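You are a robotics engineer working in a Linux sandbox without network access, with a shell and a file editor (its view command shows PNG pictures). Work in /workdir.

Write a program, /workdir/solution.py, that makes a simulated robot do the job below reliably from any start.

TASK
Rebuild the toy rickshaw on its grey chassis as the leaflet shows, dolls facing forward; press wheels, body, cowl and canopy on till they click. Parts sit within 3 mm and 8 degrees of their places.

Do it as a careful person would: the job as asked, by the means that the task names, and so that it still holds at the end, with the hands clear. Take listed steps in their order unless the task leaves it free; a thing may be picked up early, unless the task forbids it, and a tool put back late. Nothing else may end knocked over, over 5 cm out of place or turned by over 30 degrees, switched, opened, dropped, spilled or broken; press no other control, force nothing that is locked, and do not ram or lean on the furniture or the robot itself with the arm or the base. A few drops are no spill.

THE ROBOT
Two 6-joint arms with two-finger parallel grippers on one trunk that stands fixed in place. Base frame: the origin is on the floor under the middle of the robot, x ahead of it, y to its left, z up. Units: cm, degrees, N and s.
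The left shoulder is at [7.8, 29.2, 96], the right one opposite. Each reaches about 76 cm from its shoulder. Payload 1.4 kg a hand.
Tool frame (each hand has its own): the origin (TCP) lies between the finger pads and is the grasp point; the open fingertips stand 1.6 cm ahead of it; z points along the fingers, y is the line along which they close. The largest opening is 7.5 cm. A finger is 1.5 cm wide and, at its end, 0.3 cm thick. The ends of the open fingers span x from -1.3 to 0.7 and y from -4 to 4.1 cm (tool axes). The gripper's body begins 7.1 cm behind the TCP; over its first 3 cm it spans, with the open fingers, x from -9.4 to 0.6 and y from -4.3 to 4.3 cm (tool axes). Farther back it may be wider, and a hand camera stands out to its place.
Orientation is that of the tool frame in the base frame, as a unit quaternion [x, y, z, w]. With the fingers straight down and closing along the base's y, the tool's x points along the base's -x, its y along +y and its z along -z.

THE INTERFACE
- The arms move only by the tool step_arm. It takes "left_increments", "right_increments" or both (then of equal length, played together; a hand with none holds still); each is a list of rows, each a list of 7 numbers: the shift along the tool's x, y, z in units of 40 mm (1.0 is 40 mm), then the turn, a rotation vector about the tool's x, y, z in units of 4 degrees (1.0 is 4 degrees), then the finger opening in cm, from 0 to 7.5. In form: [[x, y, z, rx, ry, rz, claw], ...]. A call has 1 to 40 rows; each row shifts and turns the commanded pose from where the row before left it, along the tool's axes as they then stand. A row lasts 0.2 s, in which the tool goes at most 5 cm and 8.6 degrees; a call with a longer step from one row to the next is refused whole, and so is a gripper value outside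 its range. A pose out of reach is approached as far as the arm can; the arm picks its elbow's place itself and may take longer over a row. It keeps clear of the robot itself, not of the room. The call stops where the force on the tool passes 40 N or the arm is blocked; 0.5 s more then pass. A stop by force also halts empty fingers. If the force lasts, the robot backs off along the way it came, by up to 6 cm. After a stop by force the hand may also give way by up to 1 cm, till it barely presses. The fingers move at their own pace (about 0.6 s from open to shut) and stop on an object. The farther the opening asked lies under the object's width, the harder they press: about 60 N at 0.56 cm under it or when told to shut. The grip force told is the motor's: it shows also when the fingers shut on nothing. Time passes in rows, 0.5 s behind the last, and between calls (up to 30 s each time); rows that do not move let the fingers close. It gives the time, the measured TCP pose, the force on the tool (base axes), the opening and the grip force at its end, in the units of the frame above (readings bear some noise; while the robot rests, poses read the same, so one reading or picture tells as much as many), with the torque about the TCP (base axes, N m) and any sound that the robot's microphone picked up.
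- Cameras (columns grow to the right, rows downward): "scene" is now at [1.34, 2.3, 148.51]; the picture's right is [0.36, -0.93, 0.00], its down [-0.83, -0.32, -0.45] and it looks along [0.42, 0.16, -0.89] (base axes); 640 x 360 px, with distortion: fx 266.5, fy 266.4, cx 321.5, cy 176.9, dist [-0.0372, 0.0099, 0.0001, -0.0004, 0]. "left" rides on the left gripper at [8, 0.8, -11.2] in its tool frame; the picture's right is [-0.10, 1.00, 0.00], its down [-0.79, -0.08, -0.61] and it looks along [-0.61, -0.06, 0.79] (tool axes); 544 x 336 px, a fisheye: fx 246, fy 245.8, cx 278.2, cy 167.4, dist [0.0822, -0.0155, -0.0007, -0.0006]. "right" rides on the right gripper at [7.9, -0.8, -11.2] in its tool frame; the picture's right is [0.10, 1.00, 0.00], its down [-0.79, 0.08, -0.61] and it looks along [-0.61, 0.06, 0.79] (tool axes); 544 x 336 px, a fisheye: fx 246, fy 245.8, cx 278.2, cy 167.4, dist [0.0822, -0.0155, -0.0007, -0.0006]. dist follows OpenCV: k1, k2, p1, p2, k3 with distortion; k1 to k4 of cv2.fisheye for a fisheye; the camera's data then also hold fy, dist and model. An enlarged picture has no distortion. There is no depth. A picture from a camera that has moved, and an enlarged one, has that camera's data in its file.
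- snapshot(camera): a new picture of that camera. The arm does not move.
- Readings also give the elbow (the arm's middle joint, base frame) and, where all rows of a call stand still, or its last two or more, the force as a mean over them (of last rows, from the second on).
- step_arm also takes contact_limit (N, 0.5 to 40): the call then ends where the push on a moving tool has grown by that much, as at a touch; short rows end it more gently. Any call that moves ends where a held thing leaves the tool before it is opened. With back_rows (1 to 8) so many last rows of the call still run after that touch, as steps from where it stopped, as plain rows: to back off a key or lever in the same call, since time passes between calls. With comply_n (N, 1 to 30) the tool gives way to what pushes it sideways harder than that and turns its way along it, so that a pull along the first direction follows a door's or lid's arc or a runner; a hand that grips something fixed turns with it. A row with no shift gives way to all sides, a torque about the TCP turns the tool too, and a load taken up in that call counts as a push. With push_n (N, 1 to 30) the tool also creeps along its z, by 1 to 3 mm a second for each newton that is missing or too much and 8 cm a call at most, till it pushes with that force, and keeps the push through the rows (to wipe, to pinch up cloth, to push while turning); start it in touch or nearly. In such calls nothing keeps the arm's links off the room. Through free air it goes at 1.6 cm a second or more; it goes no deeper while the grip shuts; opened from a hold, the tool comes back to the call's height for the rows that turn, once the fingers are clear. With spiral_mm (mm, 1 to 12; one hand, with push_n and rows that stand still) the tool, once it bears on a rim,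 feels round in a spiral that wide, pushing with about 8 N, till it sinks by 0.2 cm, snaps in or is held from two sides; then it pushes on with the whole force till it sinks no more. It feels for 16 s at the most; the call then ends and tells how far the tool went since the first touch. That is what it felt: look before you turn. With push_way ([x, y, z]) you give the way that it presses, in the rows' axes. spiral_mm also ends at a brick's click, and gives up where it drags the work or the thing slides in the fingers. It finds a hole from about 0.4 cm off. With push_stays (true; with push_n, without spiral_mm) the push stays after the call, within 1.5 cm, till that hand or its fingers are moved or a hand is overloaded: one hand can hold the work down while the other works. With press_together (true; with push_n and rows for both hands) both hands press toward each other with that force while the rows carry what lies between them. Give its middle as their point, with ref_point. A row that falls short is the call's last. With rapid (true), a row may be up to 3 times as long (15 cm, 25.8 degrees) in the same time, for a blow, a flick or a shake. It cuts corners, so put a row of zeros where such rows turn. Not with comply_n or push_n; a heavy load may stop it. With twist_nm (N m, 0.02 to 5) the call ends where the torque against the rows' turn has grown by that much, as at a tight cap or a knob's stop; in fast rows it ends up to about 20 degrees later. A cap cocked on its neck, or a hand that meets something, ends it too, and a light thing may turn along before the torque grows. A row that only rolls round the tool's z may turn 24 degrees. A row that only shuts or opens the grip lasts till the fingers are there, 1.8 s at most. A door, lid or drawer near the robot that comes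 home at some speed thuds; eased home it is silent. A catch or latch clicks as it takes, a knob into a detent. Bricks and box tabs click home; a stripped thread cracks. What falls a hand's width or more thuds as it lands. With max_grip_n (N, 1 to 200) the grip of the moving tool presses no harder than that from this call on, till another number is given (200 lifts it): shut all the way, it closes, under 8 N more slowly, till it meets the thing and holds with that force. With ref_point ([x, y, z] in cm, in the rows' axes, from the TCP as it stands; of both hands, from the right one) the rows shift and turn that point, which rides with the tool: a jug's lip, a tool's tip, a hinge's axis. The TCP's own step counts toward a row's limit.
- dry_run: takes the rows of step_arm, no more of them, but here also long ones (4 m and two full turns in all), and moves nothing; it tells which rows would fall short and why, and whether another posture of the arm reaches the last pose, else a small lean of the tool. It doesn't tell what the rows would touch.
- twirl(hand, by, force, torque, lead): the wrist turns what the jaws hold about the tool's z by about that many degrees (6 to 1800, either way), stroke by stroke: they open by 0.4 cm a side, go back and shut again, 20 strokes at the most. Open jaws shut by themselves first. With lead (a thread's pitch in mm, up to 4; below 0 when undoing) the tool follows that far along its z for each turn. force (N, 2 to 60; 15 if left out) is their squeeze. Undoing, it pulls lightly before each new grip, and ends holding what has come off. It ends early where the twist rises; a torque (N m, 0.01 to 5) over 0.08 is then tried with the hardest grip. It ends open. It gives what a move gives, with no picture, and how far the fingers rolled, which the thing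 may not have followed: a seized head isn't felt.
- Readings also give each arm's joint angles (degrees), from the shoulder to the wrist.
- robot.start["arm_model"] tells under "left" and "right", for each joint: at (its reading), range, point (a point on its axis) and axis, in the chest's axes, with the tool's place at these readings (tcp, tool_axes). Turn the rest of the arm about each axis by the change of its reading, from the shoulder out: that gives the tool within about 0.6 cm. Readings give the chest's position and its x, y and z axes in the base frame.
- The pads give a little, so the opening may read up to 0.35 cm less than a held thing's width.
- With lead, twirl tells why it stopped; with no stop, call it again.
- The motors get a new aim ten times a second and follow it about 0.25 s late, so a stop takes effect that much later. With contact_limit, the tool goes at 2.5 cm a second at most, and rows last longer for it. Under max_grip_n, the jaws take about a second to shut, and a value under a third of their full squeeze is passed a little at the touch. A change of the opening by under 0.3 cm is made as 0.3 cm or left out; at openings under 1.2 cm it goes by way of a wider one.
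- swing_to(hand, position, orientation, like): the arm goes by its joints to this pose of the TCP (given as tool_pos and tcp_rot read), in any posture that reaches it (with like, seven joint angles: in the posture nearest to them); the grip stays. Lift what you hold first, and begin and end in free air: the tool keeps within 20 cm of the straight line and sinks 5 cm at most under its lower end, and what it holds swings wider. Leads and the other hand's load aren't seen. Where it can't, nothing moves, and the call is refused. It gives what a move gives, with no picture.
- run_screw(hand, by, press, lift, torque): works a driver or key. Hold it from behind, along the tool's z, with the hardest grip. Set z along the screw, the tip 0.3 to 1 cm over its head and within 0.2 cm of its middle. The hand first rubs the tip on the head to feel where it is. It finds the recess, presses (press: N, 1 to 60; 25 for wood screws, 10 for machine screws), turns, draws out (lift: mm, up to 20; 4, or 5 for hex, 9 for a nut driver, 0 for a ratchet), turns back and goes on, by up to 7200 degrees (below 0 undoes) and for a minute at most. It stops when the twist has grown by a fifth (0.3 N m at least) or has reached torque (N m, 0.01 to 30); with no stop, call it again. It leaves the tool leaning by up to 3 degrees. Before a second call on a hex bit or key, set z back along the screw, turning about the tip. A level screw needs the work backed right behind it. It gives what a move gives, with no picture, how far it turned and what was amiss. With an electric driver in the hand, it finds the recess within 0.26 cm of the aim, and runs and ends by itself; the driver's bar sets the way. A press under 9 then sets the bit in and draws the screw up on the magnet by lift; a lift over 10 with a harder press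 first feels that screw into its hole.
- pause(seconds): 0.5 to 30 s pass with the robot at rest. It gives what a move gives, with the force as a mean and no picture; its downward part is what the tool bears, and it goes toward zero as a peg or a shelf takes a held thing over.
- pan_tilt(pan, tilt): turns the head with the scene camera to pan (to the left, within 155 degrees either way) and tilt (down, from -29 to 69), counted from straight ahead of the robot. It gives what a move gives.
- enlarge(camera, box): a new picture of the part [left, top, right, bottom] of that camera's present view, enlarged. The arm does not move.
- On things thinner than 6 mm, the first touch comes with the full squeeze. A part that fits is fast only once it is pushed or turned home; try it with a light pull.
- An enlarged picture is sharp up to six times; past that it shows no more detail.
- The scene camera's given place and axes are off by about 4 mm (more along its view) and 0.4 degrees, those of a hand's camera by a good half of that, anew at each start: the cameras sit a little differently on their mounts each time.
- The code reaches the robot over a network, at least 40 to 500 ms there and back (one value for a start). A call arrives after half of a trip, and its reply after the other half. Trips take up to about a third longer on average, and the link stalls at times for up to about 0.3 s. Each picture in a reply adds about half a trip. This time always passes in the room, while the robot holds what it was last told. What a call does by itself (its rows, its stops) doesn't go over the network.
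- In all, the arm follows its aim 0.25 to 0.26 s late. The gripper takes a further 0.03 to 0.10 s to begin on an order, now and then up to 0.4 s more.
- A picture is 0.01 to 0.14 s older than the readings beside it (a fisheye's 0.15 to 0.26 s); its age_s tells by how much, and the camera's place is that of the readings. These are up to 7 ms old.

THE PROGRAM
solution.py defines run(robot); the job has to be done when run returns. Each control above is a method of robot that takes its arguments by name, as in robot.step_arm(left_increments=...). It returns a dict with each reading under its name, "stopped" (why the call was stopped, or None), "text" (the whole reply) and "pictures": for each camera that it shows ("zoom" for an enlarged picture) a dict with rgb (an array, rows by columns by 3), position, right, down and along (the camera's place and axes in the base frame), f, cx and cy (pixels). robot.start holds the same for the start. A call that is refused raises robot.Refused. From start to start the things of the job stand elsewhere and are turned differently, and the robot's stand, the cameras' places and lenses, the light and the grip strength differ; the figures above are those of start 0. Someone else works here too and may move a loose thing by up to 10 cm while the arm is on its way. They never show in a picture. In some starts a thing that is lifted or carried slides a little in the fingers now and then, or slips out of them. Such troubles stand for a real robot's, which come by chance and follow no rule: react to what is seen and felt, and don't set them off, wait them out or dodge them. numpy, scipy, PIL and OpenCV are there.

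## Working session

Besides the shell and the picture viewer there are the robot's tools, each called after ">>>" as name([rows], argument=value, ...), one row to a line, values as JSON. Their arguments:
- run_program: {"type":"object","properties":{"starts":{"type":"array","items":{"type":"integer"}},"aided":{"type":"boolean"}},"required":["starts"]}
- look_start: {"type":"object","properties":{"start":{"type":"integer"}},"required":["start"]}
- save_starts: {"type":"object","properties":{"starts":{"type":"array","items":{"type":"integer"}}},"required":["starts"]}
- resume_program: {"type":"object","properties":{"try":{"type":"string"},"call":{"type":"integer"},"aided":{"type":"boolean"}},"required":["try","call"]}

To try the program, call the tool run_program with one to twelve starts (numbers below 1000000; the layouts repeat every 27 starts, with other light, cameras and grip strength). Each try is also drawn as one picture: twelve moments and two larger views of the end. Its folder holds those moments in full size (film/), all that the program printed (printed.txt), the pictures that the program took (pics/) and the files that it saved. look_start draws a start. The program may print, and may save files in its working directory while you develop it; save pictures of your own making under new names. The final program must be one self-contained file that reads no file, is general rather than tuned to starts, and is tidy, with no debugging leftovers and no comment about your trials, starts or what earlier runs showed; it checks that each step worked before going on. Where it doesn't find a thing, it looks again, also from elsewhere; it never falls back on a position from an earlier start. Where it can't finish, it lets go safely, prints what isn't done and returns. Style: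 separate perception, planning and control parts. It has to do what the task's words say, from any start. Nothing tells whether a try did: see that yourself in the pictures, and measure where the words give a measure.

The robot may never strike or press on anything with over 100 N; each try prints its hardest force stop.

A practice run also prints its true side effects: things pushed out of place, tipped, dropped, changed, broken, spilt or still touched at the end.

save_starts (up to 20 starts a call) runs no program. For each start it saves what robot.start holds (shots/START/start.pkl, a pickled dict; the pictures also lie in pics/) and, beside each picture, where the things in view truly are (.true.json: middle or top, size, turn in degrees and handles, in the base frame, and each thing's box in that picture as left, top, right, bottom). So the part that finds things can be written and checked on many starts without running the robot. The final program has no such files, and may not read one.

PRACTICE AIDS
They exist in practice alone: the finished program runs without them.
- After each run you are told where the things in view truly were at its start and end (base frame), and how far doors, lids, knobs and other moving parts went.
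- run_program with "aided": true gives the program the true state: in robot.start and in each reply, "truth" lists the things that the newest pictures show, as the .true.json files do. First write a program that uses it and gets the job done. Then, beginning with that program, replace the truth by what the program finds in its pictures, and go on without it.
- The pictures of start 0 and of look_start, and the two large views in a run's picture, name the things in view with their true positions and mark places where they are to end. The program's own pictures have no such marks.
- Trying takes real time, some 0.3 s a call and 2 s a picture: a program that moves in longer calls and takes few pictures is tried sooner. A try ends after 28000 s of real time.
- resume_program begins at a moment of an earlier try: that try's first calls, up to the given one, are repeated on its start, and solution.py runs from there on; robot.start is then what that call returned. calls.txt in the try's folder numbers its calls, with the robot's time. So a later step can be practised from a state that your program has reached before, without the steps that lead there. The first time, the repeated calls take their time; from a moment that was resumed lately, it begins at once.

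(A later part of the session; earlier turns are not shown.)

```bash
cd /workdir; ls; wc -l src/*.py; cat solution.py
```

```text
exp
old
pics
runs
shots
solution.py
src
start0
   171 src/belief.py
   112 src/eyes.py
   117 src/geo.py
   349 src/job.py
    76 src/kin.py
   150 src/parts.py
   541 src/plan.py
   248 src/rig.py
   307 src/scout.py
   191 src/shapes.py
   272 src/spot.py
   540 src/steps.py
   289 src/vision.py
  3363 total
import sys, os; sys.path.insert(0,'/workdir/exp')
print('numpy' in sys.modules, os.environ.get('OPENBLAS_NUM_THREADS'), os.environ.get('OMP_NUM_THREADS'))
import harness, resource
def run(robot):
    harness.main(robot, cap=1400)
    print('peak MB', resource.getrusage(0).ru_maxrss // 1024)
```

```bash
cd /workdir; cat src/job.py; cat src/kin.py
```

```text
from collections import Counter
import cv2
import numpy as np
from geo import *
from scout import *

DECK = 1.2
BODY_AT, COWL_AT, CANOPY_AT = shift(3.52, 0, DECK), shift(12.01, 0, DECK), shift(6.33, 0, DECK + 2.7)
WHEELS_AT = [shift(x, side * y, 0.7) @ turn("x", -90 * side)
             for x, y in ((2.82, 2.56), (14.73, 0.42)) for side in (1, -1)]
BODY_VIA = np.array([shift(0, y, z) @ turn("x", roll)
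                     for y, z, roll in ((0.3, 1.5, 0), (0.3, 1.25, 7), (-0.15, 1.25, 7), (-0.3, 0.98, 0))])
MOUNTS = dict(  # each part's seat, in the leaflet's order
    body=Seat("chassis", BODY_AT, (1.35, 0.8), clicks=True, via=BODY_VIA),
    cowl=Seat("chassis", COWL_AT, (0.8,), clicks=True),
    seat=Seat("chassis", shift(8.89, 0, DECK), (0.73,)),
    bench=Seat("chassis", BODY_AT @ shift(-1.24, 0, 0.9), (2.3, 0.6), lead=0.2),
    handlebar=Seat("chassis", COWL_AT @ shift(-0.9, 0, 2.68), (0.98,)),
    driver=Seat("seat", shift(z=1.99), (0.8,), lead=0.25, fall=0.15),
    passenger=Seat("bench", shift(z=1.3), (0.8,), lead=0.3, fall=0.15),
    canopy=Seat("chassis", CANOPY_AT, (2.3, 0.39), clicks=True, lead=-0.25, flank=(-3.2, 0, 4), top=(-2, 0, 5.61)),
    suitcase=Seat("chassis", CANOPY_AT @ shift(-1.75, 0, 5.61), (0.8,), fall=0.2))
UNSTEADY = "handlebar", "driver", "passenger"  # the parts that a jolt may move
BAR_ENDS = np.array([(0, y, 1.51) for y in (-1.45, 1.45)])
BAR_LEANINGS = np.array([  # how the handlebar can hang in its hole
    turn("z", azimuth) @ shift(-0.2, 0, 0.021 * tilt - 1) @ turn("y", tilt) @ shift(z=0.9) @ turn("z", spin - azimuth)
    for tilt in (12, 25, 38) for azimuth in range(0, 360, 45) for spin in (-30, 0, 30)])
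PARTS = dict(chassis=CHASSIS, body=BODY, cowl=COWL, seat=SEAT, bench=BENCH, handlebar=HANDLEBAR, driver=DRIVER,
             passenger=PASSENGER, canopy=CANOPY, suitcase=SUITCASE)
SETBACKS = Trouble, ValueError, IndexError, cv2.error  # also what a picture or a plan with nothing in it may raise


class Job:
    """Builds the rickshaw in the leaflet's order."""

    def __init__(self, robot):
        self.rig = rig = Rig(robot)
        self.eyes = Eyes(rig)
        self.worker = Worker(rig, self.eyes)
        self.parts = {name: Thing(rig, name, shape) for name, shape in PARTS.items()}
        self.wheels = [Thing(rig, "wheel", WHEEL) for _ in WHEELS_AT]
        self.chassis = self.parts["chassis"]
        self.scout = Scout(rig, self.eyes, self.worker)
        self.stationed = False
        self.pieces = {}  # the parts that have clicked on the chassis, with their poses on it
        self.seated = {}  # the parts that were last brought to their seats, and whether they were then seen to sit well

    def steps_left(self, possible=True):
        """What is still to do, in its order: a label, a method and its arguments.
        It is not possible to mount what the canopy covers, nor a wheel on a laden vehicle."""
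        covered = list(MOUNTS)[:list(MOUNTS).index("canopy")] if possible and self.is_mounted("canopy") else []
        steps = [("look around", self.look_around)] if self.rig.site is None else []
        for n, at in enumerate([] if covered or possible and self.chassis.members[1:] else WHEELS_AT):
            if all(norm((at - local)[:3, 3]) > 0.1 for local in self.pieces.values()):
                steps.append((f"mount wheel {n + 1}", self.mount_wheel, at))
        if not self.is_standing():
            steps.append(("stand the chassis on its wheels", self.station))
        for name in MOUNTS:
            if self.is_askew(name):
                steps.append((f"straighten the {name}", self.straighten, self.parts[name]))
            elif not (self.is_mounted(name) or name in covered):
                steps.append((f"mount the {name}", self.mount, name))
        return steps

    def is_standing(self):
        return self.stationed and not self.chassis.holder and self.chassis.pose[2, 2] > 0.95

    def seat_of(self, name):
        return MOUNTS[name]._replace(carrier=self.parts[MOUNTS[name].carrier])

    def is_mounted(self, name):
        thing, seat = self.parts[name], self.seat_of(name)
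        degrees = 7 if self.seated.get(thing) and name != "handlebar" else 5.5
        return thing in self.pieces if seat.clicks else seat.holds(thing, degrees)

    def is_askew(self, name):
        return name == "handlebar" and self.seat_of(name).bears(self.parts[name]) and not self.is_mounted(name)

    def run(self):
        tries, smooth = Counter(), True
        while self.steps_left() and tries[self.steps_left()[0][0]] < 7:
            label = self.steps_left()[0][0]
            tries[label] += 1
            smooth = self.attempt(label, smooth, tries[label])
        self.finish()

    def attempt(self, label, smooth, count):
        """Does the next step, after a new look if the last one went wrong; tells whether this one went well."""
        try:
            if self.rig.pops and self.pieces and self.chassis.found:
                self.recount()
            if not smooth and self.rig.site is not None:
                thorough, self.rig.disturbed = self.rig.disturbed or count in (3, 5), False
                self.review()
                self.scout.search(thorough)
                self.stationed &= count != 4 or norm((self.chassis.middle - self.rig.site[:3, 3])[:2]) < 6
            for _, action, *arguments in self.steps_left()[:1]:
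                action(*arguments)
            self.rig.cramps = 0
            return True
        except SETBACKS as trouble:
            print(f"Trying to {label}: {trouble}")
            return False

    def finish(self):
        """Puts down what is still held, takes the hands away and tells how things stand."""
        left, worker = [label for label, *_ in self.steps_left(possible=False)], self.worker
        for action in (worker.set_aside, worker.let_down, None):
            for hand in self.rig.hands:
                try:
                    if action is None:
                        worker.go(hand, worker.parking(hand))
                    elif hand.load:
                        action(hand.load)
                except SETBACKS as trouble:
                    print(f"Clearing the {hand.side} hand: {trouble}")
        print("Not done: " + ", ".join(left) if left else "The rickshaw is built.")

    def look_around(self):
        for hand in self.rig.hands:
            self.eyes.know_fingers(hand)
        self.scout.survey()
        self.choose_site()

    def choose_site(self):
        """Ranks the places for the vehicle, also by how many parts can be brought there without a new grasp."""
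        places, costs = sites(self.rig, self.chassis)
        if not len(places):
            raise Trouble("there is no free place on the table")
        for name, (carrier, local, *_) in MOUNTS.items():
            thing = self.parts[name]
            if thing.found and thing.parent is self.rig.table and carrier == "chassis":
                spins = turn("z", np.arange(0, 360, 360 / thing.shape.alike))
                seats = places @ shift(-7.5, 0, 1.05) @ local @ spins[:, None]
                costs = costs + carrying_costs(self.rig, thing, seats).min(0)
        order = np.argsort(costs)[:60]
        self.rig.site = places[order[0]]
        return places[order], costs[order]

    def station(self):
        """Stands the vehicle on its wheels where both hands reach it."""
        places, costs = self.choose_site()
        rest = min((rest for rest, _ in self.chassis.shape.rests), key=lambda rest: -rest[2, 2])
        if not self.worker.lay(self.chassis, [(places @ rest, 2 * (costs - costs[0]))]):
            raise Trouble("the chassis can't be stood on its wheels")
        self.rig.site, self.stationed = pose(self.chassis.middle * [1, 1, 0] + self.rig.level * UP), True

    def merge(self, thing, seat):
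        """A part that has clicked on is from now on a piece of the chassis."""
        self.pieces[thing], self.chassis.shape = seat.local, self.chassis.shape.joined([(thing.shape, seat.local)])
        self.rig.things.remove(thing)

    def recount(self):
        """Looks from some sides whether all pieces are still on the chassis; one that is not is a loose part again."""
        rig, eyes, chassis, sums = self.rig, self.eyes, self.chassis, np.zeros((len(self.pieces), 2))
        rolls, play = turn("x", np.arange(-12, 13, 6)), spread(0.5, 3, pose(chassis.shape.middle))
        for hand in [hand for hand in rig.hands if hand is not chassis.holder] * 2:
            picture = self.scout.peer(hand, chassis) and hand.picture(chassis.middle, 10)
            views = [(hand, picture)]
            if picture and (eyes.take_in(picture, hand, chassis) or eyes.find_moved(views, chassis, rolls, play)):
                sums += [eyes.rate(picture, hand, piece.shape, chassis.pose @ at) for piece, at in self.pieces.items()]
        rig.pops, ratings = 0, (sums[:, 0] + 2) / (sums[:, 1] + 2)
        if ratings.min() < 0.5:
            piece = list(self.pieces)[ratings.argmin()]
            piece.place(chassis, self.pieces.pop(piece), spread(2, 20))
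            piece.attach(rig.table)
            piece.found = False
            rig.things.append(piece)
            chassis.shape = CHASSIS.joined((other.shape, at) for other, at in self.pieces.items())
            raise Trouble(f"the {piece.name} has come off")

    def mount_wheel(self, local):
        rig, worker, chassis = self.rig, self.worker, self.chassis
        seat = Seat(chassis, local, (0.8,), True, 0.4 * (abs(local[1, 3]) < 1))
        loose = [wheel for wheel in self.wheels if wheel in rig.things]
        wheel = min(loose, key=lambda wheel: (not wheel.holder, not wheel.found, norm(wheel.middle - rig.site[:3, 3])))
        presser = rig.other(chassis.holder) if chassis.holder else rig.hands[
            distances_out(rig, np.array([wheel.middle for wheel in loose])).sum(1).argmin()]
        holder = rig.other(presser)
        for _ in range(3):
            worker.fetch(chassis, lambda hand, grasps: holding_costs(grasps, local) + (0 if hand is holder else np.inf))
            worker.fetch(wheel, lambda hand, grasps: pressing_costs(grasps) + (0 if hand is presser else np.inf))
            if chassis.holder:
                break
        else:
            raise Trouble("the chassis and a wheel can't be held at once")
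        options = []
        for spin in turn("z", np.arange(0, 360, 30) - heading(inv(wheel.local)[:3, 1])):
            holding, pressing = inv(local @ spin) @ inv(chassis.local), inv(wheel.local)
            gap = gap_between(hand_spheres(pressing, presser.width + 0.8), hand_spheres(holding, holder.width))
            clear = chassis.shape.gap(inv(local @ spin), hand_spheres(pressing, presser.width + TIGHT)) > -0.03
            sides = (holder, holding, holder.width), (presser, shift(z=1) @ pressing, presser.width)
            found = clear and gap > 0.4 and meeting(rig, *sides, 45, 4)
            if found:
                cost = found[0] + penalty(gap, 1.2, 0.4) + 3 * (local @ spin @ pressing)[0, 1] ** 2
                options.append((cost, spin, found[1] @ holding))
        if not options:
            wheel.failures.append((presser, inv(wheel.local)))
            worker.set_aside(wheel)
            raise Trouble("the hands can't meet")
        _, spin, holding = min(options, key=lambda option: option[0])
        seat = seat._replace(local=local @ spin)
        worker.go(holder, holding, still=3)
        worker.may_have_slid(chassis)
        worker.check_hold(chassis)
        pops = rig.pops
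        worker.insert(wheel, seat)
        rig.pops = pops
        self.merge(wheel, seat)

    def mount(self, name):
        worker, thing, seat = self.worker, self.parts[name], self.seat_of(name)
        for part in self.chassis.members[1:]:
            if part is not thing and self.seat_of(part.name).clicks:
                worker.set_aside(part)
        seats = [seat._replace(local=seat.local @ turn("z", spin)) for spin in (0, 180)[:thing.shape.alike]]
        if thing.shape.round and thing.found and not thing.holder:
            self.scout.face(thing)
        hand = worker.fetch(thing,
                            lambda who, grasps: np.min([mounting_costs(who, thing, grasps, s) for s in seats], 0))
        self.seated.pop(thing, None)
        seat = min(seats, key=lambda seat: mounting_costs(hand, thing, present_grasp(thing), seat)[0])
        worker.go(hand, seat.above(seat.depths[0] + 2.5) @ inv(thing.local), still=1)
        self.post_watcher(thing, seat)
        self.seated[thing] = False
        if seat.top is None:
            worker.insert(thing, seat)
        else:
            worker.drop_in(thing, seat)
            self.check_seat(self.parts["handlebar"], [self.rig.other(hand)])
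            worker.press_on(hand, thing, seat)
        if seat.clicks:
            self.merge(thing, seat)
        else:
            thing.loosen(spread(0.1, 2, pose(thing.shape.middle)))
            self.rig.belief.tell(seat.carrier, thing, seat.local, (0.04, 0.04, 0.02), (0.7, 0.7, 60))
        if len(self.chassis.members) > 1:
            self.check_seat(self.parts["handlebar"] if seat.clicks else thing, self.rig.hands)

    def straighten(self, thing):
        """Turns a part straight in its seat; if no finger gets at it, it is mounted anew."""
        hands, seat = self.rig.hands, self.seat_of(thing.name)
        if self.worker.straighten(thing, seat, BAR_ENDS, lambda: self.verify(thing, self.views_of(thing, hands), True)):
            self.check_seat(thing, hands)
        elif self.is_mounted("canopy"):
            raise Trouble(f"the {thing.name} can't be reached")
        else:
            self.mount(thing.name)

    def post_watcher(self, thing, seat):
        """Has the free hand look at the seat of a held part, and measures both."""
        hand, depths = thing.holder, seat.depths
        tools = seat.pose @ pose(np.outer([0, depths[0] + 1.6], UP)) @ inv(thing.local)
        points = apply(seat.above(depths[-1]), thing.shape.corners[::1 + len(thing.shape.corners) // 16])
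        screens = [(hand.tool.shape, shift(z=depths[-1]) @ tools[0]),
                   *((part.shape, part.pose) for part in self.chassis.members)]
        self.worker.watch(hand, tools, apply(seat.pose, 0.8 * UP), points, screens)
        self.worker.may_have_slid(thing)
        self.worker.check_hold(thing)
        hands = self.rig.other(hand), hand
        if not any(self.eyes.measure(who, self.chassis.members, self.chassis.middle, 10)[0] for who in hands):
            self.chassis.found = False
            raise Trouble("the chassis is not where it was")

    def views_of(self, thing, hands):
        """The pictures that some hands take of a part's seat, as far as the vehicle is not missed in them."""
        views = [(hand, hand.picture(*self.seat_of(thing.name).in_sight(thing))) for hand in hands]
        return [(hand, picture) for hand, picture in views
                if self.eyes.take_in(picture, hand, self.chassis) is not False]

    def verify(self, part, views, spins):
        """Whether a loose part is at its seat; None if the views don't show it."""
        part.loosen(spread(0.02, (0.5, 0.5, 7 if spins else 1)))
        seen = self.eyes.verify(views, part, spread(0.3, (5, 5, 35 if spins else 5), pose(part.shape.middle)))
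        part.found &= seen is not False
        return seen

    def check_seat(self, thing, roamers):
        """Sees whether a loose part sits as it should, and whether the unsteady ones have kept their places.
        If that part or the handlebar is hidden, some hands may roam to see it."""
        bar, views = self.parts["handlebar"], self.views_of(thing, self.rig.hands)
        parts = [thing, *(part for part in self.chassis.members if part.name in UNSTEADY and part is not thing)]
        seen = {part: self.verify(part, views, part in (thing, bar) and part.name in UNSTEADY) for part in parts}
        for part in parts:
            for hand in [hand for hand in roamers if hand.load is None and part in (thing, bar)] * 2:
                if seen[part] is None and self.scout.peer(hand, part):
                    seen[part] = self.verify(part, self.views_of(part, [hand]), part is bar)
        self.seated[thing] = self.is_mounted(thing.name)
        for part in parts:
            if not (self.is_mounted(part.name) or self.is_askew(part.name)):
                raise Trouble(f"the {part.name} does not sit right")

    def review(self):
        """Looks from other sides whether parts that went missing at their seats sit or lean in them after all."""
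        for name in MOUNTS if self.is_standing() and self.chassis.found else ():
            thing, seat = self.parts[name], self.seat_of(name)
            if thing.found or thing not in self.seated or seat.clicks or not seat.carrier.found:
                continue
            thing.place(seat.carrier, seat.local, spread(0.04, (0.7, 0.7, 5)))
            thing.found = True
            views = self.views_of(thing, [hand for hand in self.rig.hands if self.scout.peer(hand, thing)])
            thing.found = bool(self.verify(thing, views, name in UNSTEADY))
            if name == "handlebar" and views and not (self.is_mounted(name) or self.is_askew(name)):
                thing.place(seat.carrier, seat.local, spread(0.04, 0.7))
                thing.found = self.eyes.find_moved(views, thing, BAR_LEANINGS, spread(0.12, (7, 7, 12)))


def holding_costs(grasps, wheel_at):
    """How well grasps of the chassis suit the pressing on of a wheel."""
    tools, costs = grasps.pose, np.full(len(grasps.pose), np.inf)
    fit = np.flatnonzero((np.abs(tools[:, 2, 2]) > 0.8) & (np.abs(tools[:, 1, 1]) > 0.95))
    spheres = hand_spheres(tools[fit], grasps.width[fit])
    gaps = np.min([WHEEL.gap(wheel_at @ shift(z=height), spheres) for height in (0, 1, 2, 3)], 0)
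    axle = apply(inv(tools[fit]), wheel_at[:3, 3])
    costs[fit] = (penalty(gaps, 0.8, 0.25) + 2 * penalty(-norm(axle - UP), -2, -4.5) + 2 * (axle[:, 0] < 0)
                  + 12 * (1 - np.abs(tools[fit, 2, 2])))
    return costs


def pressing_costs(grasps):
    """How well grasps of a wheel suit pressing it on: from the spokes' side, with the fingers short of its back."""
    clear = lowest(hand_spheres(grasps.pose, grasps.width)) > 0.02
    return np.where(clear & (lean(grasps.pose) < 50), (lean(grasps.pose) / 22) ** 2, np.inf)


def carrying_costs(rig, thing, seats):
    """What it costs, beyond the cheapest grasp, to bring a thing straight from where it lies to each seat."""
    grasps, totals, least = grasps_of(thing.shape), [], np.inf
    for hand in rig.hands:
        costs = visit_costs(hand, thing.shape, grasps, thing.pose[None])[0] + grasps.cost
        best = np.argsort(costs)[:40]
        tools = seats[..., None, :, :] @ grasps.pose[best]
        totals.append((costs[best] + reach_cost(hand, tools, shift(z=3) @ tools, tools @ shift(z=-3.5))).min(-1))
        least = min(least, costs.min())
    return np.minimum(np.min(totals, 0) - least, Ways.PUT) if np.isfinite(least) else np.zeros(seats.shape[:-2])


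def mounting_costs(hand, thing, grasps, seat):
    """How well grasps suit bringing a part down on its seat."""
    tools = seat.pose @ grasps.pose
    costs = reach_cost(hand, tools, shift(z=seat.depths[0] + 1.6) @ tools, tools @ shift(z=-3.5))
    fair_lean = 45 if not seat.clicks else 25 if seat.top else 12
    costs = np.where(lean(tools) < 80, costs + (lean(tools) / fair_lean) ** 2, np.inf)
    if seat.top is not None:
        astride = (grasps.width > 5) & (np.abs(grasps.pose[:, 1, 1]) > 0.95) & (lean(tools) < 45)
        later = (seat.pose @ pose(point, grasps.pose[:, :3, :3]) @ shift(*-FINGERTIP)
                 for point in (seat.flank, seat.top + 3 * UP))
        costs = np.where(astride, costs + reach_cost(hand, *later), np.inf)
    return Room(hand, [thing], alone=True).crowding(costs, tools, grasps.width)
import numpy as np
from geo import *

JOINTS = [0, 1, 3, 4, 5, 6]
MOST_BEND = 133  # an elbow that is bent farther brings the hand against the arm


class Chain:
    """The kinematics of one arm, as its motors read it. Joint angles are in degrees; stacks are welcome."""

    def __init__(self, start, side):
        model = start["arm_model"][side]
        chest = pose(start["chest position"], orthonormal(np.array(start["chest axes"]).T))
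        self.home = np.array(model["at"])[JOINTS]
        self.limits = np.array(model["range"])[JOINTS]
        self.limits[2, 1] = min(self.limits[2, 1], MOST_BEND)
        self.points = apply(chest, np.array(model["point"])[JOINTS])
        self.axes = unit(np.array(model["axis"])[JOINTS] @ chest[:3, :3].T)
        self.tool = chest @ pose(model["tcp"], orthonormal(np.array(model["tool_axes"]).T))
        self.base = self.points[0]
        wrist = self.points[5] + self.axes[5] * (self.axes[5] @ (self.points[4] - self.points[5]))
        self.wrist_in_tool = apply(inv(self.tool), wrist)
        self.outward = unit((wrist - self.base) * [1, 1, 0])
        self.sideways = np.cross(UP, self.outward)
        plane = [(p - self.base) @ self.outward + 1j * p[2] for p in (*self.points[1:4], wrist)]
        self.shoulder, self.links = plane[0], np.diff(plane)
        self.signs = np.sign([self.axes[0][2], *(-self.axes[1:4] @ self.sideways)])

    def forward(self, q):
        """The tool's pose, and a point on each joint's axis and its direction."""
        turns = rot(self.axes * np.radians(q - self.home)[..., None])
        steps = pose(self.points - np.einsum("...kij,kj->...ki", turns, self.points), turns)
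        for joint in range(1, 6):
            steps[..., joint, :, :] = steps[..., joint - 1, :, :] @ steps[..., joint, :, :]
        points, axes = (np.einsum("...kij,kj->...ki", steps[..., :3, :3], v) for v in (self.points, self.axes))
        return steps[..., 5, :, :] @ self.tool, points + steps[..., :3, 3], axes

    def pose(self, q):
        return self.forward(q)[0]

    def inverse(self, target):
        """The elbow-up joint angles of a pose, whatever the joints' ranges; out of reach, the arm is straight."""
        wrist = apply(target, self.wrist_in_tool) - self.base * [1, 1, 0]
        swing = np.radians(heading(wrist) - heading(self.outward))
        axes = rot(-swing[..., None] * UP) @ target[..., :3, :3]
        last = np.exp(1j * np.arctan2(axes[..., 2, 2], axes[..., 2] @ self.outward))
        upper, fore, hand = np.abs(self.links)
        span = norm(wrist[..., :2]) + 1j * wrist[..., 2] - last * hand - self.shoulder
        length = np.clip(abs(span), abs(upper - fore) + 0.01, upper + fore - 0.01)
        span *= length / abs(span)
        lift = np.arccos((upper ** 2 + length ** 2 - fore ** 2) / (2 * upper * length))
        elbow = span / length * upper * np.exp(1j * lift)
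        pitches = np.angle(np.stack([elbow, span - elbow, last], -1) / self.links)
        turns = [swing, *np.moveaxis(np.diff(pitches, prepend=0), -1, 0)]
        turns = [angle * sign for angle, sign in zip(turns, self.signs)]
        axes = rot(self.sideways * pitches[..., 2:]) @ axes
        for joint, column in ((4, 2), (5, 0)):
            first, now = self.tool[:3, column], axes[..., column]
            turns.append(np.arctan2(now @ np.cross(self.axes[joint], first), now @ first))
            axes = rot(-self.axes[joint] * turns[-1][..., None]) @ axes
        middle = self.limits.mean(1)
        return middle + wrap(self.home + np.degrees(np.stack(turns, -1)) - middle)

    def leeway(self, q):
        """How many degrees the nearest joint is from its end. A nearly straight elbow counts as an end, and so does
        a wrist that is nearly locked."""
        bend = np.degrees(np.angle(self.links[0] / self.links[1])) - self.signs[2] * (q[..., 2] - self.home[2])
        ends = np.minimum(q - self.limits[:, 0], self.limits[:, 1] - q) - [0, 0, 0, 0, 12, 0]
        return np.minimum(ends.min(-1), (bend * abs(bend) - 16 ** 2) / 75)

    def weight_torques(self, q):
        """Roughly what the arm's own weight puts on each joint, in N m."""
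        t, points, axes = self.forward(q)
        places = [points[1], points[1:3].mean(0), points[2:4].mean(0), points[4], points[5], apply(t, (-4, 0, -10))]
        levers = np.triu(np.tile([0, 14, 10, 4.5, 4, 7.5], (6, 1)))[..., None] * (places - points[:, None])
        return np.sum(np.cross(UP, levers.sum(1)) * axes, 1) / 100
```

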